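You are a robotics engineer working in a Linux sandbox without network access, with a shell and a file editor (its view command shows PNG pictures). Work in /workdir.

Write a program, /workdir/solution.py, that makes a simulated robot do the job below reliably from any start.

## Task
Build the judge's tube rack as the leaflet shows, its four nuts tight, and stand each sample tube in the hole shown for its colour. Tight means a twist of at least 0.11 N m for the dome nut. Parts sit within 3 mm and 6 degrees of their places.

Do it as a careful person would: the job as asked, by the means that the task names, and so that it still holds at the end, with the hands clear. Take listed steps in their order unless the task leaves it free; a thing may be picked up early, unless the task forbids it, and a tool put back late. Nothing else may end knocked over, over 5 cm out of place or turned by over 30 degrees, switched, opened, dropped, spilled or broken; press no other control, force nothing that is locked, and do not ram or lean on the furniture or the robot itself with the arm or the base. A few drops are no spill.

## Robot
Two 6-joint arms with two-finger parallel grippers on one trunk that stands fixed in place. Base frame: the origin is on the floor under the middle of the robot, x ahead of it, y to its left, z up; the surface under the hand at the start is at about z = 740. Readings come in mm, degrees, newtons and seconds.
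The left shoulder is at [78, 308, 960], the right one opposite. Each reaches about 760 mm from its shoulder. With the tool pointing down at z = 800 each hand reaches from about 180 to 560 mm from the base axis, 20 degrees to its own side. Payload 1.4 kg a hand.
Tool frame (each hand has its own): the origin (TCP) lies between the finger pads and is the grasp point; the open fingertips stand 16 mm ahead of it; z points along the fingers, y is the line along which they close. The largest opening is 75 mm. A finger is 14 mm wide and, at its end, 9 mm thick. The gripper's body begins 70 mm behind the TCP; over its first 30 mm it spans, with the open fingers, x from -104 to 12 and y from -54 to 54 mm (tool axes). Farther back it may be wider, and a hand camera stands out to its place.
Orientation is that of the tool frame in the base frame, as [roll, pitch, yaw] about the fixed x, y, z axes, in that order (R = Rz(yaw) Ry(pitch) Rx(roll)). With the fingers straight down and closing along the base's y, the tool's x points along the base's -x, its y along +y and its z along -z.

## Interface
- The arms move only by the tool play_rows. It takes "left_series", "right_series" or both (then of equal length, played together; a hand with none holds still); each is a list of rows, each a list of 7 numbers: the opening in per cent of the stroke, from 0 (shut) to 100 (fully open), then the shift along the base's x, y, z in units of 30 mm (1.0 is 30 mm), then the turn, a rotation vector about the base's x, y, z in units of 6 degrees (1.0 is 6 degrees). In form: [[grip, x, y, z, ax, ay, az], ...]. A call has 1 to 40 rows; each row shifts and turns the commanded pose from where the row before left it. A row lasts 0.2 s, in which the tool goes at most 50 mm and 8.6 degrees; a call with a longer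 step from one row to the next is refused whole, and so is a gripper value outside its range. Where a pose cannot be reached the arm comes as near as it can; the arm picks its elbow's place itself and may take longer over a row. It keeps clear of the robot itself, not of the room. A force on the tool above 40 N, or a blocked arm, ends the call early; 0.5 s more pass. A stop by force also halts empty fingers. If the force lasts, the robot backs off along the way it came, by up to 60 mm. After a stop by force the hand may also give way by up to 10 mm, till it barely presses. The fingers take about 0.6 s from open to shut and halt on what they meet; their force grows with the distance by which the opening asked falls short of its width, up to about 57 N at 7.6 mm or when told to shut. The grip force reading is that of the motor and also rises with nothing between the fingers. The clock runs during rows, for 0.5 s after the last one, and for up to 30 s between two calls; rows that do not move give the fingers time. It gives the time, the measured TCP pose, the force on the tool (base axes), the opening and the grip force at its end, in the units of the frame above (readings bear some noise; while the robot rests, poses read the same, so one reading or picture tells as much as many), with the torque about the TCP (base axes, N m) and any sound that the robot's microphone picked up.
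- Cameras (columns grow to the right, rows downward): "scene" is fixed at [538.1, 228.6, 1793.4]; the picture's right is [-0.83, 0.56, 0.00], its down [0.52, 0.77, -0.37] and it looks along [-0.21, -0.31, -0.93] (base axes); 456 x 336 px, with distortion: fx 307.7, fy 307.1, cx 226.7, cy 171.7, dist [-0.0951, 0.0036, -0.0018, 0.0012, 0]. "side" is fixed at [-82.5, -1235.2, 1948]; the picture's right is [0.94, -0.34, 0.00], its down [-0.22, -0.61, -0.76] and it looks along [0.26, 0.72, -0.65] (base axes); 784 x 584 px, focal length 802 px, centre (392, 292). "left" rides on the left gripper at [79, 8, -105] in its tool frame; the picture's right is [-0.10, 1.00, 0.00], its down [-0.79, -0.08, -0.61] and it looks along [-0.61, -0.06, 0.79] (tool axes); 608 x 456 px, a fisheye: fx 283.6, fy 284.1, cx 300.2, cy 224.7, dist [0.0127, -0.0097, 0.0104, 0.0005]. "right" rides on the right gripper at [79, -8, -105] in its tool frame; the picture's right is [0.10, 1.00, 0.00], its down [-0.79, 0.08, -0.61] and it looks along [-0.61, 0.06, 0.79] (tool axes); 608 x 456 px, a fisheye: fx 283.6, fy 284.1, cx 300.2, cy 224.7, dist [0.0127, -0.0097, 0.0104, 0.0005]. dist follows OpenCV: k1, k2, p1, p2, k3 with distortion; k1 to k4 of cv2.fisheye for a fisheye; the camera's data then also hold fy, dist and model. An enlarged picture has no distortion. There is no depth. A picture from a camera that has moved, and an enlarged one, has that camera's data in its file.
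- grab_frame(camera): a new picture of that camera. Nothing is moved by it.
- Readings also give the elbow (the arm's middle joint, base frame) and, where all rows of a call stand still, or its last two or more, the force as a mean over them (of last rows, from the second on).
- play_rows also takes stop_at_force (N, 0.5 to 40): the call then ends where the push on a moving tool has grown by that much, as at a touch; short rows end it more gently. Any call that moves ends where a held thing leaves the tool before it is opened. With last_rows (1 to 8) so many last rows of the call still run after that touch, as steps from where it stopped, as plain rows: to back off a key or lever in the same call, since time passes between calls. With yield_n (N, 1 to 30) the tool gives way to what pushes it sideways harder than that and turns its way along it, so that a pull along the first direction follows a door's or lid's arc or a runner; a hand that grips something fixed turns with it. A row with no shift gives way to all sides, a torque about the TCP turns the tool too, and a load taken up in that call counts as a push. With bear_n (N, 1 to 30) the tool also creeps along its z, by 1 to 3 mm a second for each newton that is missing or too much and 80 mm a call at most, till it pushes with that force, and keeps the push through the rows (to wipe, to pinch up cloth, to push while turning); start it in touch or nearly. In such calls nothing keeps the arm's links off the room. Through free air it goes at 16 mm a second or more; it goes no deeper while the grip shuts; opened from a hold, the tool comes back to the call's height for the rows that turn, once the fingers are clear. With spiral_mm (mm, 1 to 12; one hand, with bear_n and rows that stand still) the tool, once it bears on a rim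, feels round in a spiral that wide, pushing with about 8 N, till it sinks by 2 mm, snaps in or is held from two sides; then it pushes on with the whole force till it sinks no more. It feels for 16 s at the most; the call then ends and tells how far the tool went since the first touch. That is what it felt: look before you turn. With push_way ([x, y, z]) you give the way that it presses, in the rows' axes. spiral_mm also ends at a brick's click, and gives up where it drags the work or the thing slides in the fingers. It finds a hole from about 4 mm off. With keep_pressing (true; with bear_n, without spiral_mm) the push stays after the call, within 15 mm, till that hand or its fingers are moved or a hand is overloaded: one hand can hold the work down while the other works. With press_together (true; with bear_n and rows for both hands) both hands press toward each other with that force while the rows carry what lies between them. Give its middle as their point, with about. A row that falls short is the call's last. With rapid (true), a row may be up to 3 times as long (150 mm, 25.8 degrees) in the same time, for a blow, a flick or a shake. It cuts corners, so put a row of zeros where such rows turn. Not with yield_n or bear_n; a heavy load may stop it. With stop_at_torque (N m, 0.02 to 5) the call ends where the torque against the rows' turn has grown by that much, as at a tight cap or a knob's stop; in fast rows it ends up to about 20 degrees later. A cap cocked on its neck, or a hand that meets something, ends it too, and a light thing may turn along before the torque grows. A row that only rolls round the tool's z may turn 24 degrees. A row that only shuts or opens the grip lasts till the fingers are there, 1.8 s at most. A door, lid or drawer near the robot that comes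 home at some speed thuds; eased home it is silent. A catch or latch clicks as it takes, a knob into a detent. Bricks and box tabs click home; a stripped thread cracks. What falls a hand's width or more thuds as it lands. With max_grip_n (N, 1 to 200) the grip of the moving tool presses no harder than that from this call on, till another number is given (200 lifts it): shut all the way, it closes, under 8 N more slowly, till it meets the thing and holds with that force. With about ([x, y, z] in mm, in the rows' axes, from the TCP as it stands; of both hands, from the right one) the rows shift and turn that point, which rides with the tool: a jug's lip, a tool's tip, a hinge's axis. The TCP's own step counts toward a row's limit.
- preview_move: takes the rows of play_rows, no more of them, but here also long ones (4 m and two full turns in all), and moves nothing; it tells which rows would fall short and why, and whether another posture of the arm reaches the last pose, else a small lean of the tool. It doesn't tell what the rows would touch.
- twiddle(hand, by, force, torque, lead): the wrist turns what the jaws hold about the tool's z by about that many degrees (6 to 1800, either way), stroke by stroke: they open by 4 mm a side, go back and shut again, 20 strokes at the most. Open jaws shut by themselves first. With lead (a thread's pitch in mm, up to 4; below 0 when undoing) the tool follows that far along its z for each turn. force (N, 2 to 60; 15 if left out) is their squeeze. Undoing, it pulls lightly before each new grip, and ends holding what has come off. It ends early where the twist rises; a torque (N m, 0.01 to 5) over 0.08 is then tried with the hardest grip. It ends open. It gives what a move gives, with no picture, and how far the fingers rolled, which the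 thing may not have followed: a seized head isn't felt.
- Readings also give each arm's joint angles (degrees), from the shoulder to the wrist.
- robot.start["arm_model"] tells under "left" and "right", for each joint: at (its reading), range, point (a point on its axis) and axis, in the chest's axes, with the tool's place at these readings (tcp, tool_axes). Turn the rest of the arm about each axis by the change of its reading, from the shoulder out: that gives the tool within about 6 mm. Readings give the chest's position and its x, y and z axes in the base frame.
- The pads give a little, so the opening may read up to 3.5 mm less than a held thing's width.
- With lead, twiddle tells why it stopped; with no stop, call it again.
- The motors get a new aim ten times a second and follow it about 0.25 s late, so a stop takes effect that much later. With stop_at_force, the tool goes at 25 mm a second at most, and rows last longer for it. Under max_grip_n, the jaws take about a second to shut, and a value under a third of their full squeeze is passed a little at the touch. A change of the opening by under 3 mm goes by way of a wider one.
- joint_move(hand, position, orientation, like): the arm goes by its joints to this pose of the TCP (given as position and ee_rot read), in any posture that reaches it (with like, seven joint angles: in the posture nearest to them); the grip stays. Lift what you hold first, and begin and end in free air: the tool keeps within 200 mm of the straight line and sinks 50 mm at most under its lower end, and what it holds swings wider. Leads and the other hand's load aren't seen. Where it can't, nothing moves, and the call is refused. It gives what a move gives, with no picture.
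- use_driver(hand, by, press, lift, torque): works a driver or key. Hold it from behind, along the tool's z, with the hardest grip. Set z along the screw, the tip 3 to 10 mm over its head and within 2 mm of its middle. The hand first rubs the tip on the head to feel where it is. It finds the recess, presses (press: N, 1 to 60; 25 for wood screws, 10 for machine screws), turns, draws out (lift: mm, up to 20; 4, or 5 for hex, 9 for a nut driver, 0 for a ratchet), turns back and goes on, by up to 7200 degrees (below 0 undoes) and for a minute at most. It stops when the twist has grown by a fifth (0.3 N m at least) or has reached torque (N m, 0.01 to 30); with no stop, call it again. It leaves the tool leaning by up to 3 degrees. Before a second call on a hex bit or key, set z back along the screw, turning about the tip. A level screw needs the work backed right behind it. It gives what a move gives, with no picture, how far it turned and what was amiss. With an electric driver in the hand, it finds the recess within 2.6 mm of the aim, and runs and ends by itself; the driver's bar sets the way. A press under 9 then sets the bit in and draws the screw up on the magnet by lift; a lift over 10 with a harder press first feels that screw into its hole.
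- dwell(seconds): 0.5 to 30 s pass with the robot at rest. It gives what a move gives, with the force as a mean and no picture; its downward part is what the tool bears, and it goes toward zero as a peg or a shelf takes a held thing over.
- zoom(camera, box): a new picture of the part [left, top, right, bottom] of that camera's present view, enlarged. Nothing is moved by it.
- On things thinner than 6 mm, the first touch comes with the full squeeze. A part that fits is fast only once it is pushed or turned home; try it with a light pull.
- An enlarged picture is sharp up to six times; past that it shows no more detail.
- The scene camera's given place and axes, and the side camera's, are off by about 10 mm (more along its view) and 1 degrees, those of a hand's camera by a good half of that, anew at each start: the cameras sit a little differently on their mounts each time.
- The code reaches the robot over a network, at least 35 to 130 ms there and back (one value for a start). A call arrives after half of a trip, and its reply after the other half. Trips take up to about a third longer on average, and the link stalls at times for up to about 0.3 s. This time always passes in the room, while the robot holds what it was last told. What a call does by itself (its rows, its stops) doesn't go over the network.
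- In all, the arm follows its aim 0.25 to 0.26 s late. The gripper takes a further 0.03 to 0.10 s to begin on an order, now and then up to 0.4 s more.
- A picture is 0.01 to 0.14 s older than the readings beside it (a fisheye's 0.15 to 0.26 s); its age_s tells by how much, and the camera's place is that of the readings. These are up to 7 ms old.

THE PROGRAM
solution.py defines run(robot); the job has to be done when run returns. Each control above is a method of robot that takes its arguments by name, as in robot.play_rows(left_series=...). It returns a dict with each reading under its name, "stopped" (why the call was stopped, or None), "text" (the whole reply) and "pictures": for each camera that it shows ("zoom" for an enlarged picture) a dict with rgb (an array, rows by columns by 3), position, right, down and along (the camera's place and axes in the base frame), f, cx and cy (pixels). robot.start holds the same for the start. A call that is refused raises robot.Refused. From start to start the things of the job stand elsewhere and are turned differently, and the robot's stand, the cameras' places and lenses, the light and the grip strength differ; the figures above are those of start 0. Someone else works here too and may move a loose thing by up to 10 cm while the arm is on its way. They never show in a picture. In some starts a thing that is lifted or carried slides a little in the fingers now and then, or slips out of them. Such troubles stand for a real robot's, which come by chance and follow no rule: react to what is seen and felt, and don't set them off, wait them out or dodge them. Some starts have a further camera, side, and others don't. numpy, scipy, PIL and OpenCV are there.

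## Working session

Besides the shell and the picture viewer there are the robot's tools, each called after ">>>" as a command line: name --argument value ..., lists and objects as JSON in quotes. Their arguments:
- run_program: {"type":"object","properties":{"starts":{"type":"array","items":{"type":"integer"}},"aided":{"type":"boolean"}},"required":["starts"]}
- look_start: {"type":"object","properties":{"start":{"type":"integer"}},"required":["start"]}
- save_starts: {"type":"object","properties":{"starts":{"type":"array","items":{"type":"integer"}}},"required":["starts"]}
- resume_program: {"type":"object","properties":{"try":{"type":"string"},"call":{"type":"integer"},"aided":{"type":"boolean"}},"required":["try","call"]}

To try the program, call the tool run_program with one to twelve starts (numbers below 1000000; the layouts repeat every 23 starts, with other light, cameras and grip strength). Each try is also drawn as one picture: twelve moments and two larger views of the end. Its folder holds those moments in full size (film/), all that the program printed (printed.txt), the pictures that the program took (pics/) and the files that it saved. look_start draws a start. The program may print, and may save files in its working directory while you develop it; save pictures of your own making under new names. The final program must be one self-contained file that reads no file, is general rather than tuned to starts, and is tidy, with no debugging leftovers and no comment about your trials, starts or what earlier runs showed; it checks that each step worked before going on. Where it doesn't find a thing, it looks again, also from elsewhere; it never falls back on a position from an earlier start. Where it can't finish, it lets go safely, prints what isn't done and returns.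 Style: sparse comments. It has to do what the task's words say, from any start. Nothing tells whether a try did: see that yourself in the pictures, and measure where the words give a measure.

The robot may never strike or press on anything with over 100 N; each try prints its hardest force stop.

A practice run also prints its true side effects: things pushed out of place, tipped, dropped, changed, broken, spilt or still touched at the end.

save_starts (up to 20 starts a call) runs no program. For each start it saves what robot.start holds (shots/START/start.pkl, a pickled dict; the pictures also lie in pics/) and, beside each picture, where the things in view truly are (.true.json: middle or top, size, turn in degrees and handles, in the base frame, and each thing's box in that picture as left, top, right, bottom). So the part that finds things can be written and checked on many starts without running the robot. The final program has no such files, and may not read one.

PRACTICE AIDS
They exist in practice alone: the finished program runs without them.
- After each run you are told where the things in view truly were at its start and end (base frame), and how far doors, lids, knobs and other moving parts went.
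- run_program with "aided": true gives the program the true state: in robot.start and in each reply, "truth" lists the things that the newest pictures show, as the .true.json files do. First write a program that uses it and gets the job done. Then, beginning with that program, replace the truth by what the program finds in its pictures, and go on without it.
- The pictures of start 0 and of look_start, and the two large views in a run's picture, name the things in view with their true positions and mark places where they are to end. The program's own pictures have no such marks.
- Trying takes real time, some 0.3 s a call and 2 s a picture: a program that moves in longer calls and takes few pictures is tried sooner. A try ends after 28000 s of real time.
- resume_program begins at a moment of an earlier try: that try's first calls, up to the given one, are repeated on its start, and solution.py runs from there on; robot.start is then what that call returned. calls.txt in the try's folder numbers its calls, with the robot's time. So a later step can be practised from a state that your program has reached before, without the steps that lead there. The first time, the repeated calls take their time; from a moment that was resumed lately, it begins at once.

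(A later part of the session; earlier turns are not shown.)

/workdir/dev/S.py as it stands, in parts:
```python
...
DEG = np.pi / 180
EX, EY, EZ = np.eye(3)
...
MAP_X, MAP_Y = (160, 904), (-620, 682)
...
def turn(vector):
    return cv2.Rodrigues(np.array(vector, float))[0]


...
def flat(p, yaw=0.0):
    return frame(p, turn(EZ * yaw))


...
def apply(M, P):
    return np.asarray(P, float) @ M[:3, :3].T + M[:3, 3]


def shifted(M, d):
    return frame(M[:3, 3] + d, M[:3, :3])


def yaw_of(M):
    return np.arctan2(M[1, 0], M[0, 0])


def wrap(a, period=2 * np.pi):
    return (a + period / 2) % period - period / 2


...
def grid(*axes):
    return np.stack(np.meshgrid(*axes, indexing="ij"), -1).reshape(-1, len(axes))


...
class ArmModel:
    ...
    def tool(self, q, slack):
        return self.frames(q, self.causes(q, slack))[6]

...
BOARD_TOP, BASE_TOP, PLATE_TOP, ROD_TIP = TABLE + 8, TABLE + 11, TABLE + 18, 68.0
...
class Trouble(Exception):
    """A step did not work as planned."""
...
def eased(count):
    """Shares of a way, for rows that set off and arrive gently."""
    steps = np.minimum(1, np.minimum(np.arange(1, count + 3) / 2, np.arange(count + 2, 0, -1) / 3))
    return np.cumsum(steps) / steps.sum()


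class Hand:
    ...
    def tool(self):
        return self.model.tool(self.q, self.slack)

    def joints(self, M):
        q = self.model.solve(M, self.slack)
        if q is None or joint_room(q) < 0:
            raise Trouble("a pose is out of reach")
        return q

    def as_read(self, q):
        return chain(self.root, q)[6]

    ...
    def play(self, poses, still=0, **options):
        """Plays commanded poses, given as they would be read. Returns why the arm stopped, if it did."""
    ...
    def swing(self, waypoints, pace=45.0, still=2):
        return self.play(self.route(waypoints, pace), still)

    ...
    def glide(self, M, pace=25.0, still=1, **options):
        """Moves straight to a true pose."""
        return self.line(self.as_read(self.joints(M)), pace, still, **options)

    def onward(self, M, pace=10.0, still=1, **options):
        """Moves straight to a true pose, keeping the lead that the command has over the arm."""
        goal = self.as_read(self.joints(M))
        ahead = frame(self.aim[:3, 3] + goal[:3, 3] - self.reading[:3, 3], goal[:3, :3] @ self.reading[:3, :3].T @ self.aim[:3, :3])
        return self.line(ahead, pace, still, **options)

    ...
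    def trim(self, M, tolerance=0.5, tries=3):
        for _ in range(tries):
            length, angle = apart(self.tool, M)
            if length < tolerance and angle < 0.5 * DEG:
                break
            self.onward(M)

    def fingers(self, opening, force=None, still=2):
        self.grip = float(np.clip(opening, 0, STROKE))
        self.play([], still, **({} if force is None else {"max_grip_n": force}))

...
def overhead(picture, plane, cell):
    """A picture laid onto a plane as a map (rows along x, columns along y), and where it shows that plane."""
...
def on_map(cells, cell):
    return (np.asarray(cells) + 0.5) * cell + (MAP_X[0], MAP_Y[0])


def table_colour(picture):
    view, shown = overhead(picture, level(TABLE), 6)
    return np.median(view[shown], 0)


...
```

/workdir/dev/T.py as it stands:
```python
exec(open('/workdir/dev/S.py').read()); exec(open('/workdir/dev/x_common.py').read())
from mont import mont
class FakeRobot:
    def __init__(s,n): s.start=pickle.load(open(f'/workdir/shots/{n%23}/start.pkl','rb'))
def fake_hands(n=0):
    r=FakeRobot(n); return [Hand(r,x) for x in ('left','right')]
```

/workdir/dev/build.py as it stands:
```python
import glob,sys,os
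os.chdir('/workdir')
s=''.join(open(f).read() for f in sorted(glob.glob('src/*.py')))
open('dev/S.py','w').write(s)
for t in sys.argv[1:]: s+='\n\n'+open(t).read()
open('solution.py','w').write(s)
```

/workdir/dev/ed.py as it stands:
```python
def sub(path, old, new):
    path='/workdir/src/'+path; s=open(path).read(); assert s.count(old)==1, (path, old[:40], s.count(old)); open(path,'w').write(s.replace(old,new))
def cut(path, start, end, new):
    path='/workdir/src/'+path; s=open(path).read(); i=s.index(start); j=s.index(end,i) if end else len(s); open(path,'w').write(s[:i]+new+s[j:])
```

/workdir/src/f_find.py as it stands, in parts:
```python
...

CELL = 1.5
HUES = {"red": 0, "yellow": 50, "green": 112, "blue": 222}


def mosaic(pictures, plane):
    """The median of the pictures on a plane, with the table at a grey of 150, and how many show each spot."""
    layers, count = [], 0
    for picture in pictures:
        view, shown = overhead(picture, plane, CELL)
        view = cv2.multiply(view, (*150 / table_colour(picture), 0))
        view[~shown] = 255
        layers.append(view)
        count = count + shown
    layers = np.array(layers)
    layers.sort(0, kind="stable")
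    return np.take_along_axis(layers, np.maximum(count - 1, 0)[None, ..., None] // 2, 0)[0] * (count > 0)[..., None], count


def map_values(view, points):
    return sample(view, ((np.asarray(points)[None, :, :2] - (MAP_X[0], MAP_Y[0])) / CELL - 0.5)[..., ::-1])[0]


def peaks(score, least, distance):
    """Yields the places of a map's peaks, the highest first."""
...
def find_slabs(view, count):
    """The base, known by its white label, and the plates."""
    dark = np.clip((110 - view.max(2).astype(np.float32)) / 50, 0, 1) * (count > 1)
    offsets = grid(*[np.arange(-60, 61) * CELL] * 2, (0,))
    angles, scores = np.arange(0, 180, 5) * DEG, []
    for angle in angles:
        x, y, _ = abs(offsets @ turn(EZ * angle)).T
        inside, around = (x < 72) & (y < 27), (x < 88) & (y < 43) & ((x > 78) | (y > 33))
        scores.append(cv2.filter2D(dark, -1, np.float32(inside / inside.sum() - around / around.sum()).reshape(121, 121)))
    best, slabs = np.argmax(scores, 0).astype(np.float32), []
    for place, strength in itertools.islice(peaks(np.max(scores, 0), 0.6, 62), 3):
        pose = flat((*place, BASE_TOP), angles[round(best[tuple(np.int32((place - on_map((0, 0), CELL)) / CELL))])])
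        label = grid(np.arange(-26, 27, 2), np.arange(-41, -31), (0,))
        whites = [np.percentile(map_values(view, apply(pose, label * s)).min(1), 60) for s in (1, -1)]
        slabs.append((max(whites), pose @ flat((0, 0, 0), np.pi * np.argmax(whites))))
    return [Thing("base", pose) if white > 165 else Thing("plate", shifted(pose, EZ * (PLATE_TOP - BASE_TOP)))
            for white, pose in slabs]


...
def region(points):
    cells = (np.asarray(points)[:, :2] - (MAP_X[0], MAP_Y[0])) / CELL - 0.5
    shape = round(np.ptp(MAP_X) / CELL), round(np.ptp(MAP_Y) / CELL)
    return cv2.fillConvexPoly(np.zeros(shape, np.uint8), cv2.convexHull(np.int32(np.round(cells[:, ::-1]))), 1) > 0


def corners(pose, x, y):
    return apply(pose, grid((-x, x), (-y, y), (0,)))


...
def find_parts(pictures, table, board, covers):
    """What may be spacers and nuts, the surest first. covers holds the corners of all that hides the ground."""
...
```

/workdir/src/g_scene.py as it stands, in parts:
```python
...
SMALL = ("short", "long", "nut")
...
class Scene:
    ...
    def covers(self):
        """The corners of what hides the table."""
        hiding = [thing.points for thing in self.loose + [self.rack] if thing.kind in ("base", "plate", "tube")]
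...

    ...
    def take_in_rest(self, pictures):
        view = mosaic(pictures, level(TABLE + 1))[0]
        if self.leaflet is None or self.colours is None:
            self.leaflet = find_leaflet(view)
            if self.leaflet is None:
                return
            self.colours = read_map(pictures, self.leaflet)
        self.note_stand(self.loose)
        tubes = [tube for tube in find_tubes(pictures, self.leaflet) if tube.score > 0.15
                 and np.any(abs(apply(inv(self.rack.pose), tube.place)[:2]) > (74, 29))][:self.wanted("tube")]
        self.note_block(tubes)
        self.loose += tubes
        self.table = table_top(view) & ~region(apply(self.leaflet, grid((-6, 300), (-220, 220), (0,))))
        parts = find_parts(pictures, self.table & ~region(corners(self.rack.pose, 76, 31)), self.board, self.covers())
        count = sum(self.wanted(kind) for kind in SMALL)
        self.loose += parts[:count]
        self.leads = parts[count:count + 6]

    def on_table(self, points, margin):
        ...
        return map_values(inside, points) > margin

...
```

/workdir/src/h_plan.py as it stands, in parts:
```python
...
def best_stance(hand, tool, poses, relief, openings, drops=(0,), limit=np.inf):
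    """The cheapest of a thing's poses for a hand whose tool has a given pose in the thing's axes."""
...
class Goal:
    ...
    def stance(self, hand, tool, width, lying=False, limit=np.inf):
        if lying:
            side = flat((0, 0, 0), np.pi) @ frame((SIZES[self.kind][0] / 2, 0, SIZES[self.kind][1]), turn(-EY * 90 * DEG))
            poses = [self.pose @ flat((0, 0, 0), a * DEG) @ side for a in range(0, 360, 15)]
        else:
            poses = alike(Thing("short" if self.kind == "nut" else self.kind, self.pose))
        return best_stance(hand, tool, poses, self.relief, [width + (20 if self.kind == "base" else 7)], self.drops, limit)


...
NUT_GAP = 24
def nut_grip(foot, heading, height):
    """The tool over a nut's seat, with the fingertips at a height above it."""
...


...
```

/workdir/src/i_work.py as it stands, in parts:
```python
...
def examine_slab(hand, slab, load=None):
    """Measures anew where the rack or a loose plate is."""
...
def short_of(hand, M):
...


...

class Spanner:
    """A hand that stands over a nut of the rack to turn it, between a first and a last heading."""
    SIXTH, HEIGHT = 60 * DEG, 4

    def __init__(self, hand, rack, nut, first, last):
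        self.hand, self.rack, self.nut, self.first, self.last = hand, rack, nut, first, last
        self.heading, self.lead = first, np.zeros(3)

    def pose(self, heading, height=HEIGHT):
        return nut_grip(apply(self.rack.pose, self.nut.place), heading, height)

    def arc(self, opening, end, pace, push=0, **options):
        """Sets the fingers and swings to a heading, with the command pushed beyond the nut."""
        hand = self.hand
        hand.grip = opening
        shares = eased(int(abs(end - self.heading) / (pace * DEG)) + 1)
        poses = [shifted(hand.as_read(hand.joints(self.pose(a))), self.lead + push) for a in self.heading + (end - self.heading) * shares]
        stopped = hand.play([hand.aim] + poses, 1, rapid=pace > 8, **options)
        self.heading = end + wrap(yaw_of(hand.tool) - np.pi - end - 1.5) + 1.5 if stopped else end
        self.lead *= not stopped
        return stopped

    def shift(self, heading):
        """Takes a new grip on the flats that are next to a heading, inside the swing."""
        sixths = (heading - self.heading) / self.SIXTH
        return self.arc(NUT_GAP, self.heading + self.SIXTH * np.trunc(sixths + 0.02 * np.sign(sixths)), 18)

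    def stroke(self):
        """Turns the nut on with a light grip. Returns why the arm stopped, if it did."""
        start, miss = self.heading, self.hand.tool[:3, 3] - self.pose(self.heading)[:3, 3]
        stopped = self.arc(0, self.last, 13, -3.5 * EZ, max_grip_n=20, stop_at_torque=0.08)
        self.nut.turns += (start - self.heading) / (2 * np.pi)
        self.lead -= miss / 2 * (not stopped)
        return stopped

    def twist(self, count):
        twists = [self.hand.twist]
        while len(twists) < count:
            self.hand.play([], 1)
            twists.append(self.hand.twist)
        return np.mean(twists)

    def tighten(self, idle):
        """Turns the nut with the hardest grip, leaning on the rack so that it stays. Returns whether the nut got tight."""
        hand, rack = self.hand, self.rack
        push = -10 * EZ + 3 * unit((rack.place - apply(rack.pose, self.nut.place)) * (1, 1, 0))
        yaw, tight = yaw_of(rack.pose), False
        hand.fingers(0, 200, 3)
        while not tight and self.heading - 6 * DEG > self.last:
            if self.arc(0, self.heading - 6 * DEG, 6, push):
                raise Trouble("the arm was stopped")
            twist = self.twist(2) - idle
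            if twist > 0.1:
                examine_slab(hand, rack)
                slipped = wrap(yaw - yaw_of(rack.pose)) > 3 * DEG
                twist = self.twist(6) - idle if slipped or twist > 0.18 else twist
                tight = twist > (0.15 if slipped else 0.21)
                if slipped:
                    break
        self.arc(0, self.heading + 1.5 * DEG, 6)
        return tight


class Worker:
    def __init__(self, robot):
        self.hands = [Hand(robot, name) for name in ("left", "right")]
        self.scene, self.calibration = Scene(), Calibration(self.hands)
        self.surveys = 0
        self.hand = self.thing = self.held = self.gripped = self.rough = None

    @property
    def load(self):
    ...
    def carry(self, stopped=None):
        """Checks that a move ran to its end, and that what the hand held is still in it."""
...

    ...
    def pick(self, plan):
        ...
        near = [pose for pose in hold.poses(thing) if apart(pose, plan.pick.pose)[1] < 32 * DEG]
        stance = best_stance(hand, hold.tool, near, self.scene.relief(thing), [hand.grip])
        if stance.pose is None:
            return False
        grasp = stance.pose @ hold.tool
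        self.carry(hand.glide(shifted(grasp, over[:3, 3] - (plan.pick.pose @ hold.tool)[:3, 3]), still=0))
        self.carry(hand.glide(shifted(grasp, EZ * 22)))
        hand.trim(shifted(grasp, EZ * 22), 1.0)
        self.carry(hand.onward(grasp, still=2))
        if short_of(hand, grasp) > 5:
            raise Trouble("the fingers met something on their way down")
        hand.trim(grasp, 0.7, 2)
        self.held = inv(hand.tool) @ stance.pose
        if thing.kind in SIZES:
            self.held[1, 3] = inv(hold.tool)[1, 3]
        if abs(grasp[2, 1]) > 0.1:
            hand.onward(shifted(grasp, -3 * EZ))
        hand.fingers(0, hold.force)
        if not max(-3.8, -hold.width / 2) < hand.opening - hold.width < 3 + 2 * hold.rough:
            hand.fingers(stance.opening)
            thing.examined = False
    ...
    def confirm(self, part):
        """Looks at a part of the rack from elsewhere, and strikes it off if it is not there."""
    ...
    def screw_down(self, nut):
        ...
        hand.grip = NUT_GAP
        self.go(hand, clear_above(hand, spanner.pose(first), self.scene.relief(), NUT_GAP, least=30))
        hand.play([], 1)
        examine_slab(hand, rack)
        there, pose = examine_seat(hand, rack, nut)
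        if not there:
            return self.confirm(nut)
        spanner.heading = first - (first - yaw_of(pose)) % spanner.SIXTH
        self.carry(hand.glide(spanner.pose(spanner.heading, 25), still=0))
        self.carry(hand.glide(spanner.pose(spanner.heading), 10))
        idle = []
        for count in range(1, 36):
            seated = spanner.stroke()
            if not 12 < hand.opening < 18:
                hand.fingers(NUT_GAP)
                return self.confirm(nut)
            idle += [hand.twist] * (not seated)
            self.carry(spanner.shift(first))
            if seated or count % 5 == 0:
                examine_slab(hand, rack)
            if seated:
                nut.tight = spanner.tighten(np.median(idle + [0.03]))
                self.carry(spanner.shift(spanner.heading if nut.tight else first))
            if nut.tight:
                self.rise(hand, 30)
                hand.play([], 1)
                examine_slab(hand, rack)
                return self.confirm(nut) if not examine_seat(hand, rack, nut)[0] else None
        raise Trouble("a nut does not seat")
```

View /workdir/dev/v.png

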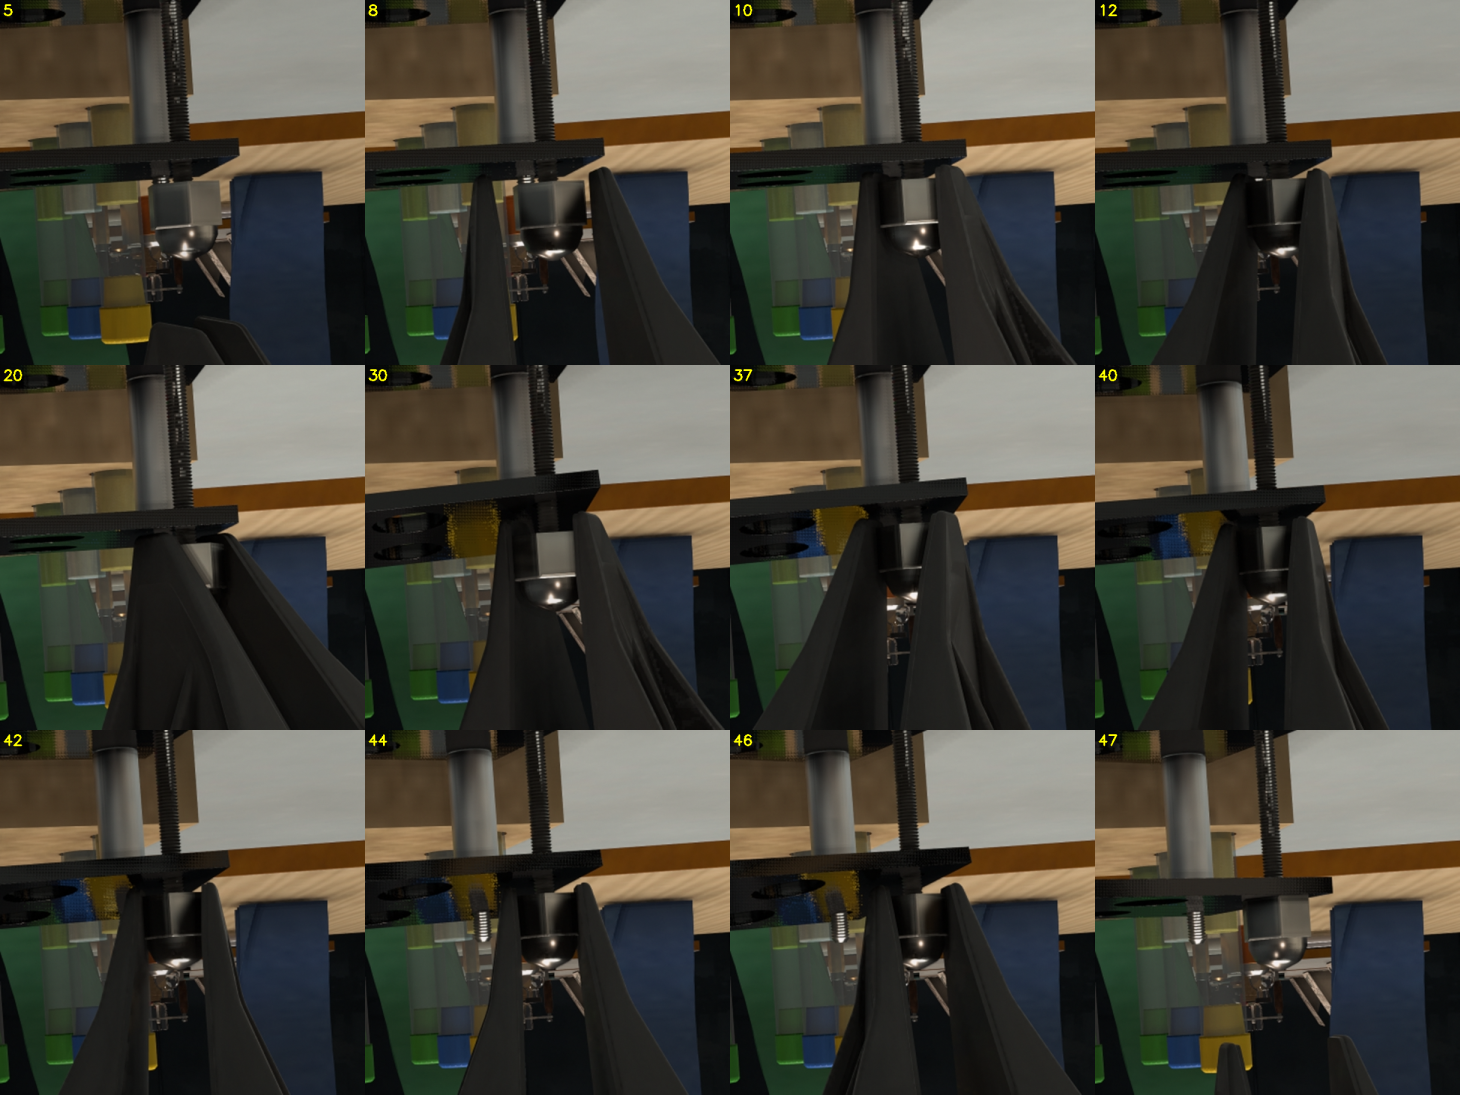

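```bash
cd /workdir; cat dev/t_plan.py dev/par.sh; free -m; nproc; grep -n "    [lr] " runs/031_start26/log.txt | sed -n '1,75p' | cut -c1-175
```

```text
from T import *
import sys
def scene(n):
    sc,scaled=pickle.load(open(f'scene{n}.pkl','rb')); hands=fake_hands()
    for h,s in zip(hands,scaled): h.model.set(s)
    return sc,hands
def lean(M): return np.degrees(np.arccos(-M[2,2]))
def simulate(n,sc,hands):
    t0=time.time(); job=Job(FakeRobot(0)); job.scene=sc; job.hands=hands
    out='%d (%.0f,%.0f) c%.1f'%(n,*sc.rack.place[:2],site_costs(hands,sc.relief(sc.rack),sc.rack.pose[None])[0][0])
    p=plan_site(sc,hands)
    if p.hand: sc.rack.pose=p.goal.pose; out+=' -> (%.0f,%.0f,%.0f) %s c%.1f'%(*sc.rack.place[:2],yaw_of(sc.rack.pose)/DEG,p.hand.name[0],p.cost)
    out+=' t%.0f'%(time.time()-t0); last=None
    while sc.rack.open_seats()[1]:
        kind,seats=sc.rack.open_seats()
        if kind!=last: out+=' '+kind+':'; last=kind
        pairs=job.wanted_pairs()
        if not pairs: out+=' -'; sc.rack.parts.append(Thing(kind,frame(seats[0]))); continue
        p=plan_part(sc,hands,pairs)
        if not p.hand:
            t=pairs[0][0]; out+=' X(%.0f,%.0f)'%tuple(t.place[:2]); sc.loose.remove(t); sc.rack.parts.append(Thing(kind,frame(seats[0]))); continue
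        out+=' %s%.0f/%.0f'%(p.hand.name[0],lean(p.hold.tool),p.cost)
        if p.goal.on_rack:
            sc.loose.remove(p.thing); part=Thing(kind,p.goal.local); sc.rack.parts.append(part)
            if kind=='nut':
                h,a,b=plan_strokes(sc,hands,part); out+='[%s%.0f]'%(h.name[0] if h else 'X',(a-b)/DEG)
        else: out+='>'; p.thing.pose=p.end.pose; k=out.count(">")
        if out.count(">")>9: break
    print(out,'t%.0f'%(time.time()-t0),flush=True)
if __name__=='__main__':
  for n in map(int,sys.argv[1:]): simulate(n,*scene(n))
export OMP_NUM_THREADS=1 OPENBLAS_NUM_THREADS=1; (python3 $1 23 26 27 28 30 35 > o1.txt 2>&1 &  python3 $1 36 37 38 40 42 45 > o2.txt 2>&1; wait); cat o1.txt o2.txt
               total        used        free      shared  buff/cache   available
Mem:            3987         320        3704          13         172        3666
Swap:              0           0           0
2
4:  576    l glide.line [ 422.1 -119.8  860.8] lag [-0.4  0.9 -1.8] F [ 0. -1. -2.] M 0.0 -0.05 -0.07 yaw 86 op 21.1 
5:  582    l go.travel [268.1 472.  992.1] lag [-1.9  2.1  2.2] F [2. 2. 0.] M -0.03 -0.02 -0.02 yaw -150 op 21.1 
6:  588    r go.travel [430.   62.4 819.4] lag [ 0.2 -1.5  0.7] F [-4. -3.  1.] M 0.0 0.01 0.03 yaw -117 op 33.1 
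7:  588    r move.pick [431.3  61.2 820.4] lag [ 0.2 -1.5  0.7] F [-4. -4.  1.] M 0.02 0.0 -0.02 yaw -118 op 33.1 
9:  590    r glide.line [431.3  62.5 819.1] lag [ 0.7 -0.6  0.6] F [-9. -8.  0.] M 0.01 -0.04 -0.04 yaw -115 op 33.1 
10:  591    r glide.line [432.9  62.5 781.9] lag [ 2.3 -0.6  1.3] F [-0.  0.  2.] M -0.04 0.01 0.0 yaw -115 op 33.1 
11:  592    r onward.line [429.3  61.8 778.4] lag [ 0.9 -1.8 -0.9] F [4. 3. 0.] M -0.03 0.04 0.02 yaw -115 op 33.1 
12:  593    r onward.line [430.8  63.2 781.3] lag [ 1.1 -1.7 -0.4] F [-0. -0. -0.] M 0.01 -0.03 -0.02 yaw -114 op 33.1 
13:  596    r onward.line [430.5  62.9 760.7] lag [ 1.  -1.8  1.5] F [-0.  0.  2.] M -0.01 0.06 -0.02 yaw -114 op 33.1 
14:  596    r onward.line [431.4  64.  759. ] lag [ 1.9 -0.9  1.9] F [7. 7. 2.] M -0.03 0.1 0.06 yaw -115 op 33.1 
15:  598    r onward.line [430.8  63.5 758.1] lag [ 2.1 -0.5  1.4] F [3. 3. 3.] M 0.0 0.02 0.01 yaw -115 op 33.1 
16:  600    r pick.fingers [430.3  63.1 757.7] lag [ 1.6 -1.   1.5] F [-1. -1.  0.] M 0.04 0.02 0.01 yaw -115 op 14.4 
17:  601    r glide.line [431.   61.1 774.7] lag [ 0.6 -1.8 -3. ] F [ 1.  1. -2.] M 0.0 0.01 -0.01 yaw -115 op 14.4 
18:  605    r go.travel [ 470.8 -131.1  860.3] lag [ 0.7  0.  -2.4] F [ 3.  2. -1.] M 0.02 0.01 0.06 yaw -155 op 14.4 
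19:  606    r glide.line [ 471.6 -130.4  854.3] lag [1.5 0.6 1.5] F [ 1. -0.  0.] M 0.01 0.0 0.0 yaw -155 op 14.4 
20:  607    r onward.line [ 469.4 -132.   851.1] lag [ 0.8 -0.4 -0.1] F [ 4.  1. -0.] M 0.01 0.06 0.01 yaw -155 op 14.4 
21:  608    r seek.hover [ 469.4 -132.3  850.9] lag [ 0.7 -0.4 -0.1] F [ 3.  1. -0.] M 0.02 0.03 -0.01 yaw -155 op 14.4 
25:  611    r onward.line [ 469.5 -132.9  844.3] lag [1.  0.3 0.2] F [ 0. -0.  1.] M 0.03 -0.02 -0.04 yaw -155 op 14.4 
26:  612    r onward.line [ 469.5 -134.2  844.2] lag [ 1.3 -0.3  0.3] F [-0.  0.  1.] M -0.01 0.06 0.01 yaw -155 op 14.4 
27:  614    r onward.line [ 467.9 -133.7  837. ] lag [-0.1 -0.4  2.8] F [0. 1. 5.] M 0.01 -0.01 0.0 yaw -154 op 14.4 
28:  615    r let_go.fingers [ 468.6 -133.4  836.5] lag [ 0.5 -0.1  1.8] F [-1.  0.  2.] M -0.05 0.05 0.02 yaw -154 op 22.2 
29:  617    r glide.line [ 469.5 -133.1  866.3] lag [ 1.   0.3 -0.2] F [-0. -1. -1.] M 0.03 -0.04 -0.04 yaw -154 op 22.2 
30:  618    r move.thread_on [ 468.9 -133.2  864.9] lag [ 1.   0.3 -0.2] F [-0.  0. -2.] M -0.01 -0.03 0.01 yaw -154 op 22.2 
32:  624    l run.travel [451.5  13.7 842.6] lag [-2.6  2.5  1.2] F [-3.  1.  0.] M -0.04 -0.06 -0.01 yaw 94 op 74.9 
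33:  625    l run [453.4  15.7 843.5] lag [-2.5  2.5  1.2] F [-3.  2.  2.] M 0.03 0.02 0.04 yaw 94 op 74.9 
35:  630    r go.travel [ 472.6 -133.4  862. ] lag [ 0.2 -0.7  0.3] F [3. 2. 0.] M 0.0 0.03 0.0 yaw -68 op 24.1 
36:  630    r run [ 473.3 -134.6  862.9] lag [ 0.2 -0.7  0.3] F [ 2.  0. -1.] M 0.01 0.03 -0.01 yaw -68 op 24.1 
39:  633    r glide.line [ 470.  -131.8  852.1] lag [0.5 0.7 0.7] F [-6. -3. -1.] M 0.02 -0.05 -0.02 yaw -95 op 24.1 
40:  635    r glide.line [ 469.9 -133.4  831.1] lag [ 0.3 -0.9  0.8] F [-7. -4.  0.] M -0.04 -0.01 0.01 yaw -95 op 24.1 
42:  642    r run.arc [ 470.3 -131.8  830.1] lag [0.8 0.7 3.2] F [-2. -1.  5.] M 0.01 -0.1 0.04 yaw 112 op 14.8 
44:  646    r shift.arc [ 471.5 -131.9  830.7] lag [2.2 0.3 1.1] F [ 4.  1. -0.] M 0.02 0.01 -0.01 yaw -68 op 23.6 
45:  655    r run.arc [ 469.7 -131.5  830. ] lag [0.5 0.7 3.7] F [-1. -2.  6.] M 0.06 -0.1 0.04 yaw 112 op 14.8 
47:  659    r shift.arc [ 468.1 -132.6  830.3] lag [ 0.1 -0.8  0.8] F [-5. -3. -0.] M 0.02 0.03 0.0 yaw -68 op 23.2 
48:  660    r pressing.fingers [ 470.3 -133.4  830.6] lag [ 1.8 -0.2  1. ] F [-1. -0. -0.] M 0.03 0.01 0.01 yaw -68 op 14.0 
49:  662    r pressing.arc [ 469.9 -133.8  828.8] lag [ 4.8 -1.5  9. ] F [-2. -1. 12.] M 0.22 0.28 0.01 yaw -76 op 14.0 
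50:  663    r pressing.twist [ 469.7 -133.5  829.3] lag [ 4.8 -1.5  9. ] F [-1. -1. 12.] M 0.09 0.19 0.0 yaw -75 op 14.0 
51:  664    r pressing.twist [ 469.8 -133.5  829.3] lag [ 4.9 -1.5  9. ] F [-1. -1. 13.] M 0.12 0.19 0.07 yaw -75 op 14.0 
52:  664    r pressing.twist [ 469.8 -133.5  829.3] lag [ 4.9 -1.5  9. ] F [-2. -0. 12.] M 0.11 0.1 0.07 yaw -75 op 14.0 
56:  667    r pressing.arc [ 470.3 -134.9  828.6] lag [ 5.4 -1.8 11.3] F [-2.  2. 17.] M -0.06 0.14 0.06 yaw -83 op 14.1 
57:  668    r pressing.twist [ 469.9 -133.8  828.6] lag [ 5.4 -1.8 11.3] F [-2.  2. 16.] M 0.02 0.12 0.07 yaw -83 op 14.1 
58:  669    r pressing.twist [ 469.9 -133.8  828.6] lag [ 5.4 -1.8 11.3] F [-2.  1. 16.] M 0.01 0.12 0.1 yaw -83 op 14.1 
59:  670    r pressing.twist [ 469.9 -133.8  828.6] lag [ 5.4 -1.8 11.3] F [-1.  2. 15.] M 0.05 0.13 0.06 yaw -83 op 14.1 
62:  672    r pressing.arc [ 469.8 -134.1  828.4] lag [ 4.6 -0.9 11.5] F [ 0.  3. 17.] M -0.02 0.18 0.08 yaw -91 op 14.1 
63:  673    r pressing.twist [ 469.8 -134.1  828.4] lag [ 4.6 -0.9 11.5] F [-1.  4. 17.] M 0.02 0.14 0.05 yaw -91 op 14.1 
64:  674    r pressing.twist [ 469.8 -134.1  828.4] lag [ 4.6 -0.9 11.5] F [-0.  2. 18.] M 0.05 0.14 0.03 yaw -91 op 14.1 
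65:  675    r pressing.twist [ 469.8 -134.1  828.4] lag [ 4.6 -0.9 11.5] F [-1.  3. 17.] M 0.05 0.06 0.01 yaw -91 op 14.1 
68:  678    r pressing.arc [ 469.8 -134.1  828.3] lag [ 5.  -0.8 11.1] F [ 4.  4. 18.] M 0.15 0.16 0.08 yaw -99 op 14.1 
69:  678    r pressing.twist [ 469.7 -134.2  828.3] lag [ 4.9 -0.9 11.1] F [ 3.  3. 18.] M 0.06 0.14 0.1 yaw -99 op 14.1 
70:  679    r pressing.twist [ 469.7 -134.2  828.3] lag [ 4.9 -0.9 11.1] F [ 3.  4. 18.] M 0.06 0.15 0.1 yaw -99 op 14.1 
71:  680    r pressing.twist [ 469.7 -134.2  828.3] lag [ 4.9 -0.9 11.1] F [ 2.  2. 18.] M 0.1 0.08 0.04 yaw -99 op 14.1 
75:  683    r pressing.arc [ 469.4 -133.7  828.3] lag [ 4.4 -0.5 11.2] F [ 1.  1. 16.] M 0.01 0.22 0.02 yaw -107 op 14.1 
76:  684    r pressing.twist [ 469.5 -133.7  828.3] lag [ 4.5 -0.5 11.2] F [ 0.  1. 16.] M 0.07 0.23 0.07 yaw -107 op 14.1 
77:  685    r pressing.twist [ 469.5 -133.7  828.3] lag [ 4.5 -0.5 11.2] F [-0.  2. 16.] M 0.12 0.18 0.02 yaw -107 op 14.1 
78:  686    r pressing.twist [ 469.5 -133.7  828.3] lag [ 4.5 -0.5 11.2] F [-0.  2. 15.] M 0.06 0.16 0.07 yaw -107 op 14.1 
81:  688    r pressing.arc [ 469.4 -133.7  828.4] lag [ 4.6 -0.3 10.3] F [ 0.  0. 14.] M 0.2 0.22 0.02 yaw -115 op 14.1 
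82:  689    r pressing.twist [ 469.4 -133.7  828.4] lag [ 4.6 -0.3 10.3] F [ 1.  1. 14.] M 0.23 0.17 0.02 yaw -115 op 14.1 
83:  690    r pressing.twist [ 469.4 -133.7  828.4] lag [ 4.6 -0.3 10.3] F [ 0.  1. 15.] M 0.19 0.17 0.02 yaw -115 op 14.1 
84:  691    r pressing.twist [ 469.4 -133.7  828.4] lag [ 4.6 -0.3 10.3] F [-0.  0. 14.] M 0.2 0.14 0.04 yaw -115 op 14.1 
87:  694    r pressing.arc [ 469.5 -134.1  827.9] lag [ 4.5 -0.5  9.6] F [-2.  1. 16.] M 0.26 -0.12 0.05 yaw -124 op 14.0 
88:  695    r pressing.twist [ 469.5 -134.2  827.9] lag [ 4.5 -0.6  9.6] F [-2.  2. 16.] M 0.19 -0.04 0.03 yaw -124 op 14.0 
89:  695    r pressing.twist [ 469.5 -134.2  827.9] lag [ 4.5 -0.6  9.6] F [-1.  1. 16.] M 0.17 -0.05 0.02 yaw -124 op 14.0 
90:  696    r pressing.twist [ 469.5 -134.1  827.9] lag [ 4.5 -0.5  9.6] F [-0.  1. 15.] M 0.24 -0.06 0.01 yaw -124 op 14.0 
94:  699    r pressing.arc [ 469.5 -134.4  828. ] lag [ 4.4 -0.3  9.6] F [ 2.  1. 15.] M 0.15 0.13 0.03 yaw -131 op 14.0 
95:  700    r pressing.twist [ 469.5 -134.4  828. ] lag [ 4.4 -0.3  9.6] F [ 3.  1. 14.] M 0.12 0.02 0.01 yaw -131 op 14.0 
96:  701    r pressing.twist [ 469.5 -134.4  828. ] lag [ 4.4 -0.3  9.6] F [ 2.  1. 14.] M 0.14 -0.01 0.03 yaw -131 op 14.0 
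97:  702    r pressing.twist [ 469.5 -134.4  828. ] lag [ 4.4 -0.3  9.6] F [ 2.  1. 14.] M 0.15 -0.06 0.07 yaw -131 op 14.0 
100:  704    r pressing.arc [ 469.7 -134.3  827.7] lag [ 4.1 -0.5  9.7] F [-0.  1. 16.] M 0.11 -0.2 0.07 yaw -140 op 14.0 
101:  705    r pressing.twist [ 469.7 -134.3  827.6] lag [ 4.1 -0.5  9.7] F [-1.  0. 16.] M 0.1 -0.18 0.08 yaw -140 op 14.0 
102:  706    r pressing.twist [ 469.7 -134.3  827.6] lag [ 4.1 -0.5  9.7] F [-1. -0. 16.] M 0.14 -0.19 0.06 yaw -140 op 14.0 
103:  707    r pressing.twist [ 469.7 -134.3  827.6] lag [ 4.1 -0.5  9.7] F [-1.  1. 15.] M 0.08 -0.23 0.07 yaw -140 op 14.0 
106:  709    r pressing.arc [ 469.3 -134.   827.7] lag [3.6 0.  9.7] F [ 0. -1. 15.] M 0.22 -0.26 0.02 yaw -147 op 14.0 
107:  710    r pressing.twist [ 469.3 -134.   827.7] lag [3.6 0.  9.7] F [ 1.  1. 16.] M 0.22 -0.27 0.03 yaw -147 op 14.0 
108:  711    r pressing.twist [ 469.3 -134.   827.6] lag [3.6 0.  9.6] F [ 0.  0. 16.] M 0.16 -0.22 0.08 yaw -148 op 14.0 
109:  712    r pressing.twist [ 469.3 -134.   827.6] lag [3.6 0.  9.6] F [ 0. -0. 16.] M 0.12 -0.19 0.04 yaw -148 op 14.0 
113:  714    r pressing.arc [ 469.6 -133.1  829.9] lag [1.2 0.2 1.9] F [-4. -1.  1.] M 0.07 -0.09 -0.02 yaw -147 op 14.0 
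```

```bash
cd /workdir/dev; cat > /tmp/e1.py <<'E'
from ed import *
cut('f_find.py','    layers, count = [], 0\n','def map_values','''    layers, count = np.empty((len(pictures), *MAP_SHAPE, 3), np.uint8), np.zeros(MAP_SHAPE, int)
    for layer, picture in zip(layers, pictures):
        view, shown = overhead(picture, plane, CELL)
        layer[:] = cv2.multiply(view, (*150 / table_colour(picture), 0))
        layer[~shown] = 255
        count += shown
    layers.sort(0, kind="stable")
    return np.take_along_axis(layers, np.maximum(count - 1, 0)[None, ..., None] // 2, 0)[0] * (count > 0)[..., None], count


''')
sub('f_find.py','CELL = 1.5\n','CELL = 1.5\nMAP_SHAPE = round(np.ptp(MAP_X) / CELL), round(np.ptp(MAP_Y) / CELL)\n')
sub('f_find.py','''    shape = round(np.ptp(MAP_X) / CELL), round(np.ptp(MAP_Y) / CELL)
    return cv2.fillConvexPoly(np.zeros(shape, np.uint8)''','''    return cv2.fillConvexPoly(np.zeros(MAP_SHAPE, np.uint8)''')
cut('f_find.py','    angles, scores = np.arange(0, 180, 5)','        label = grid(','''    scores, angles, slabs = np.zeros(MAP_SHAPE, np.float32), np.zeros(MAP_SHAPE), []
    for angle in np.arange(0, 180, 5) * DEG:
        x, y, _ = abs(offsets @ turn(EZ * angle)).T
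        inside, around = (x < 72) & (y < 27), (x < 88) & (y < 43) & ((x > 78) | (y > 33))
        score = cv2.filter2D(dark, -1, np.float32(inside / inside.sum() - around / around.sum()).reshape(121, 121))
        angles[score > scores] = angle
        scores = np.maximum(score, scores)
    for place, _ in itertools.islice(peaks(scores, 0.6, 62), 3):
        pose = flat((*place, BASE_TOP), angles[tuple(np.int32(np.round((place - on_map((0, 0), CELL)) / CELL)))])
''')
# picking: contact test
sub('i_work.py','''        self.carry(hand.onward(grasp, still=2))
        if short_of(hand, grasp) > 5:
            raise Trouble("the fingers met something on their way down")
        hand.trim(grasp, 0.7, 2)
''','''        self.carry(hand.onward(grasp, still=2))
        hand.trim(grasp, 0.7, 2)
        if short_of(hand, grasp) > 3.5:
            raise Trouble("the fingers met something on their way down")
''')
cut('i_work.py','class Spanner:','class Worker:','''class Spanner:
    """A hand that stands over a nut of the rack to turn it, between a first and a last heading."""
    SIXTH, HEIGHT = 60 * DEG, 4

    def __init__(self, hand, rack, nut, first, last):
        self.hand, self.rack, self.nut, self.first, self.last = hand, rack, nut, first, last
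        self.heading, self.lead, self.floor = first, np.zeros(3), None

    def pose(self, heading, height=HEIGHT):
        foot = apply(self.rack.pose, self.nut.place)
        return nut_grip(foot if self.floor is None else np.r_[foot[:2], self.floor], heading, height)

    def settle(self):
        """Lowers the open fingers round the nut, and feels for the plate with them. Returns how far off it is."""
        hand = self.hand
        hand.glide(self.pose(self.heading, 25))
        hand.trim(self.pose(self.heading, 25), 1.0, 2)
        hand.onward(self.pose(self.heading, -6), 8, 3)
        off = short_of(hand, self.pose(self.heading, 0))
        self.floor = apply(self.rack.pose, self.nut.place)[2] + np.clip(off + 0.7, -3, 5)
        hand.glide(self.pose(self.heading), 10)
        return off

    def arc(self, opening, end, pace, push=0, **options):
        """Sets the fingers and swings to a heading, with the command pushed down beyond the nut."""
        hand = self.hand
        hand.grip = opening
        shares = eased(int(abs(end - self.heading) / (pace * DEG)) + 1)
        poses = [shifted(hand.as_read(hand.joints(self.pose(a))), self.lead - push * EZ)
                 for a in self.heading + (end - self.heading) * shares]
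        stopped = hand.play([hand.aim] + poses, 1, rapid=pace > 8, **options)
        self.heading = end + wrap(yaw_of(hand.tool) - np.pi - end - 1.5) + 1.5 if stopped else end
        self.lead *= not stopped
        return stopped

    def shift(self, heading):
        """Takes a new grip on the flats that are next to a heading, inside the swing."""
        sixths = (heading - self.heading) / self.SIXTH
        return self.arc(NUT_GAP, self.heading + self.SIXTH * np.trunc(sixths + 0.02 * np.sign(sixths)), 18)

    def stroke(self):
        """Turns the nut on with a light grip. Returns why the arm stopped, if it did."""
        start, miss = self.heading, self.hand.tool[:3, 3] - self.pose(self.heading)[:3, 3]
        push = 2 if 1.5 < self.nut.turns < 7.5 else 3.5
        stopped = self.arc(0, self.last, 8, push, max_grip_n=20, stop_at_torque=0.1)
        self.nut.turns += (start - self.heading) / (2 * np.pi)
        self.lead -= miss / 2 * (not stopped)
        return stopped

    def twist(self, count):
        twists = [self.hand.twist]
        while len(twists) < count:
            self.hand.play([], 1)
            twists.append(self.hand.twist)
        return np.mean(twists)

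    def tighten(self, idle):
        """Turns the nut with the hardest grip, leaning on the rack so that it stays. Returns whether the nut got tight."""
        tight, first = False, self.heading
        self.hand.fingers(0, 200, 3)
        while not tight and self.heading - 3 * DEG > max(self.last, first - 30 * DEG):
            if self.arc(0, self.heading - 3 * DEG, 6, 7):
                raise Trouble("the arm was stopped")
            tight = self.twist(1) - idle > 0.17 and self.twist(4) - idle > 0.2
        self.arc(0, self.heading + 1.5 * DEG, 6)
        return tight


''')
cut('i_work.py','        self.carry(hand.glide(spanner.pose(spanner.heading, 25), still=0))','            if nut.tight:\n','''        if spanner.settle() > 7:
            raise Trouble("the fingers met a nut on their way down")
        idle = []
        for count in range(1, 36):
            seated = spanner.stroke()
            if not 12 < hand.opening < 18:
                hand.fingers(NUT_GAP)
                return self.confirm(nut)
            idle += [hand.twist] * (not seated)
            self.carry(spanner.shift(first))
            if seated or count % 5 == 0:
                examine_slab(hand, rack)
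            if seated and nut.turns > 4.5:
                nut.tight = spanner.tighten(np.median(idle + [0.03]))
                self.carry(spanner.shift(spanner.heading if nut.tight else first))
''')
sub('g_scene.py','''        parts = find_parts(pictures, self.table & ~region(corners(self.rack.pose, 76, 31)), self.board, self.covers())
''','''        parts = find_parts(pictures, self.table & ~region(corners(self.rack.pose, 76, 31)), self.board, self.covers())
        for part in parts:
            part.score -= 0.25 * (not self.on_table(part.place[None], 25)[0])
        parts.sort(key=lambda part: -part.score)
''')
sub('h_plan.py','''        return best_stance(hand, tool, poses, self.relief, [width + (20 if self.kind == "base" else 7)], self.drops, limit)''',
'''        slant = max(0, np.arccos(-tool[2, 2]) / DEG - 28) / 6 * (self.on_rack and self.kind in SMALL)
        stance = best_stance(hand, tool, poses, self.relief, [width + (20 if self.kind == "base" else 7)], self.drops, limit - slant)
        stance.cost += slant
        return stance''')
E
python3 /tmp/e1.py; cd ..; python3 dev/build.py; cd dev; python3 t_mem.py; bash par.sh t_plan.py
```

```text
import 90 89 cpu 1
pics 120 120 cpu 1
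begin 146 139 cpu 8
slabs 325 156 cpu 13
refine 325 147 cpu 15
rest 325 214 cpu 31
del 325 211 cpu 31
site 325 211 cpu 41
23 (321,-92) c0.8 t3 short: l0/0 l25/1 l12/0 - plate: r0/1 long: l12/0 r0/0 r0/0 l25/1 plate: r15/1 nut: l12/0[r180] l25/0[r180] l15/0[r180] l12/1[r180] tube: r0/0 r0/1 r0/0 r12/1 r12/0 r0/1 t54
26 (406,-146) c3.1 -> (358,-100,180) l c3.5 t14 short: r0/0 r0/0 r0/0 l25/1 plate: r30/1 long: l25/0 l36/1 l46/1 l46/2 plate: r45/4 nut: r12/0[r180] l36/1[r180] l36/1[r180] l36/1[r180] tube: r0/0 r12/1 r0/0 r12/1 r0/0 r12/1 t53
27 (446,-156) c3.7 t10 short: r12/1 l25/1 r46/1 l36/1> l63/14> r25/1 plate: r35/4 long: r25/0 r25/0 r36/1 l25/0 plate: r52/4 nut: r12/0[r180] r0/0[r180] r36/1[r180] l54/2[r180] tube: r25/0 r36/1 r25/1 r36/1 r36/1 r25/1 t55
28 (397,-127) c2.2 t3 short: r0/0 r25/1 l0/0 l12/1 plate: r15/1 long: r0/0 r25/0 l25/0 l54/2 plate: r35/4 nut: r0/0[r180] l36/1[r180] l46/1[r180] - tube: r12/0 r12/1 r12/0 r0/1 r12/0 r12/1 t50
30 (637,-165) c194.6 -> (346,-325,-60) r c6.7 t7 short: r0/0 l25/3> r0/0 l36/2 l46/2 plate: r0/1 long: r25/0 r46/1 l36/1 l54/2 plate: r45/2 nut: r36/1[r180] r36/1[r180] l46/1[r100] l46/2[r180] tube: r0/0 r12/1 r0/0 r0/1 r0/0 r12/1 t45
35 (499,-109) c30.6 -> (454,-175,-75) r c7.0 t5 short: r0/0 l46/1 l58/8> r25/1 l63/14> r25/1 plate: r45/4 long: r12/0 r25/0 r46/1 r54/2 plate: r52/5 nut: l54/2[r180] l36/1[r180] r54/2[r180] r62/12> r12/0[r180] tube: r12/0 r12/1 r0/1 r0/0 r12/1 r12/1 t37
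36 (405,-118) c2.9 -> (382,-115,30) l c3.9 t17 short: r12/0 l25/1 r15/1 - plate: r45/2 long: l25/0 l25/0 l25/0 l62/13> r0/0 plate: r52/4 nut: r25/0[r180] l25/0[r180] l25/0[r180] l25/1[r180] tube: r12/0 r0/1 r0/0 r12/1 r0/0 r12/1 t60
37 (587,-326) c130.5 -> (322,-130,-90) r c2.4 t6 short: l0/0 l25/1 l46/1 - plate: r0/1 long: r0/0 l25/1 l0/0 l36/1 plate: r15/1 nut: l12/0[r180] r0/0[r170] l0/0[r180] l36/1[r180] tube: r0/0 r12/1 r0/0 r0/1 r0/1 r12/1 t50
38 (468,-436) c22.9 -> (394,-25,90) r c3.5 t9 short: r12/1 l0/0 l46/1 r46/2 plate: r15/1 long: r25/0 l0/0 l0/0 l0/0 plate: r45/4 nut: l25/0[r180] l36/1[l180] l46/2[r180] r54/2[l180] tube: r25/0 r25/1 r12/0 r12/0 r25/1 r12/1 t51
40 (361,-61) c1.3 t4 short: l0/0 l25/1 l15/1 l54/2 plate: r15/1 long: l0/0 l25/0 l46/1 - plate: r45/1 nut: l12/0[r180] r0/0[r180] l12/0[l180] l12/0[r180] tube: r0/0 r12/1 r0/0 r12/1 r12/1 r12/1 t49
42 (347,-123) c0.0 -> (358,-115,90) r c3.1 t15 short: r25/1 l25/1 l36/1 l36/1 plate: l30/2 long: r25/0 l12/0 l25/0 l25/0 plate: l45/4 nut: r0/0[r180] l12/0[r180] l25/1[r180] l12/0[r180] tube: r12/0 r12/1 r0/1 r25/1 r25/1 r12/1 t49
45 (615,-153) c215.2 -> (334,5,-90) r c3.6 t9 short: r0/0 l15/1 l46/1 l54/1 plate: l30/1 long: l0/0 r0/0 l0/0 l0/0 plate: l45/4 nut: l0/0[l180] l12/0[r180] l36/1[l180] l12/2[r180] tube: r0/0 r12/1 r12/0 r0/1 r0/1 r0/1 t45Traceback (most recent call last):
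  File "/tmp/e1.py", line 1, in <module>
    from ed import *
ModuleNotFoundError: No module named 'ed'
```

```bash
cd /workdir/dev; PYTHONPATH=/workdir/dev python3 /tmp/e1.py; cd ..; python3 dev/build.py; cd dev; python3 t_mem.py; bash par.sh t_plan.py
```

```text
import 93 92 cpu 1
pics 122 122 cpu 1
begin 148 142 cpu 8
slabs 183 162 cpu 12
refine 183 149 cpu 14
rest 215 215 cpu 30
del 215 212 cpu 30
site 322 214 cpu 38
23 (321,-92) c0.8 t3 short: l0/0 l25/1 l12/0 - plate: r0/1 long: l12/0 r0/0 r0/0 l25/1 plate: r15/1 nut: l12/0[r180] l25/0[r180] l15/0[r180] l12/1[r180] tube: r0/0 r0/1 r0/0 r12/1 r12/0 r0/1 t53
26 (406,-146) c3.1 -> (358,-100,180) l c3.5 t12 short: r0/0 r0/0 r0/0 l25/1 plate: r30/1 long: l25/0 l36/2 l46/4 l46/5 plate: r45/4 nut: r12/0[r180] l36/2[r180] l36/2[r180] l36/2[r180] tube: r0/0 r12/1 r0/0 r12/1 r0/0 r12/1 t45
27 (446,-156) c3.7 t8 short: r12/1 l25/1 r36/3 l36/1> l63/14> r25/1 plate: r35/4 long: r25/0 r25/0 r36/2 l25/0 plate: r52/4 nut: r12/0[r180] r0/0[r180] r36/2[r180] l36/3[r180] tube: r25/0 r36/1 r25/1 r36/1 r36/1 r25/1 t48
28 (397,-127) c2.2 t4 short: r0/0 r25/1 l0/0 l12/1 plate: r15/1 long: r0/0 r25/0 l25/0 l54/5> r0/0 plate: r35/4 nut: r0/0[r180] l36/2[r180] l46/4[r180] - tube: r12/0 r12/1 r12/0 r0/1 r12/0 r12/1 t47
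30 (637,-165) c194.6 -> (346,-325,-60) r c6.7 t8 short: r0/0 l36/3 l36/3 l0/3> r0/0 plate: r0/1 long: r25/0 l0/3> r0/0 l36/3 l46/5 plate: r45/2 nut: r36/2[r180] r36/3[r180] l0/3> r12/0[r100] l46/4[r180] tube: r0/0 r12/1 r0/0 r0/1 r0/0 r12/1 t57
35 (499,-109) c30.6 -> (454,-175,-75) r c7.0 t6 short: r0/0 l36/3 l58/8> r25/1 l63/14> r25/1 plate: r45/4 long: r12/0 r25/0 r46/4 r54/5> r25/0 plate: r52/5 nut: l36/3> r0/0[r180] l36/2[r180] l25/3> r12/0[r180] r62/12> r12/0[r180] tube: r12/0 r12/1 r0/1 r0/0 r12/1 r12/1 t49
36 (405,-118) c2.9 -> (382,-115,30) l c3.9 t16 short: r12/0 l25/1 r15/1 - plate: r45/2 long: l25/0 l25/0 l25/0 l62/13> r0/0 plate: r52/4 nut: r25/0[r180] l25/0[r180] l25/0[r180] l25/1[r180] tube: r12/0 r0/1 r0/0 r12/1 r0/0 r12/1 t53
37 (587,-326) c130.5 -> (322,-130,-90) r c2.4 t5 short: l0/0 l25/1 l25/2 - plate: r0/1 long: r0/0 l25/1 l0/0 l36/2 plate: r15/1 nut: l12/0[r180] r0/0[r170] l0/0[r180] l36/2[r180] tube: r0/0 r12/1 r0/0 r0/1 r0/1 r12/1 t45
38 (468,-436) c22.9 -> (394,-25,90) r c3.5 t7 short: r12/1 l0/0 l36/3 r46/5 plate: r15/1 long: r25/0 l0/0 l0/0 l0/0 plate: r45/4 nut: l25/0[r180] l36/2[l180] l46/5[r180] r46/6[l180] tube: r25/0 r25/1 r12/0 r12/0 r25/1 r12/1 t46
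40 (361,-61) c1.3 t5 short: l0/0 l25/1 l15/1 l36/4 plate: r15/1 long: l0/0 l25/0 l46/4 - plate: r45/1 nut: l12/0[r180] r0/0[r180] l12/0[l180] l12/0[r180] tube: r0/0 r12/1 r0/0 r12/1 r12/1 r12/1 t44
42 (347,-123) c0.0 -> (358,-115,90) r c3.1 t15 short: r25/1 l25/1 l25/1 l0/1 plate: l30/2 long: r25/0 l12/0 l25/0 l25/0 plate: l45/4 nut: r0/0[r180] l12/0[r180] l25/1[r180] l12/0[r180] tube: r12/0 r12/1 r0/1 r25/1 r25/1 r12/1 t53
45 (615,-153) c215.2 -> (334,5,-90) r c3.6 t13 short: r0/0 l15/1 l36/3 l46/4 plate: l30/1 long: l0/0 r0/0 l0/0 l0/0 plate: l45/4 nut: l0/0[l180] l12/0[r180] l12/1[l180] l36/2[r180] tube: r0/0 r12/1 r12/0 r0/1 r0/1 r0/1 t56
```

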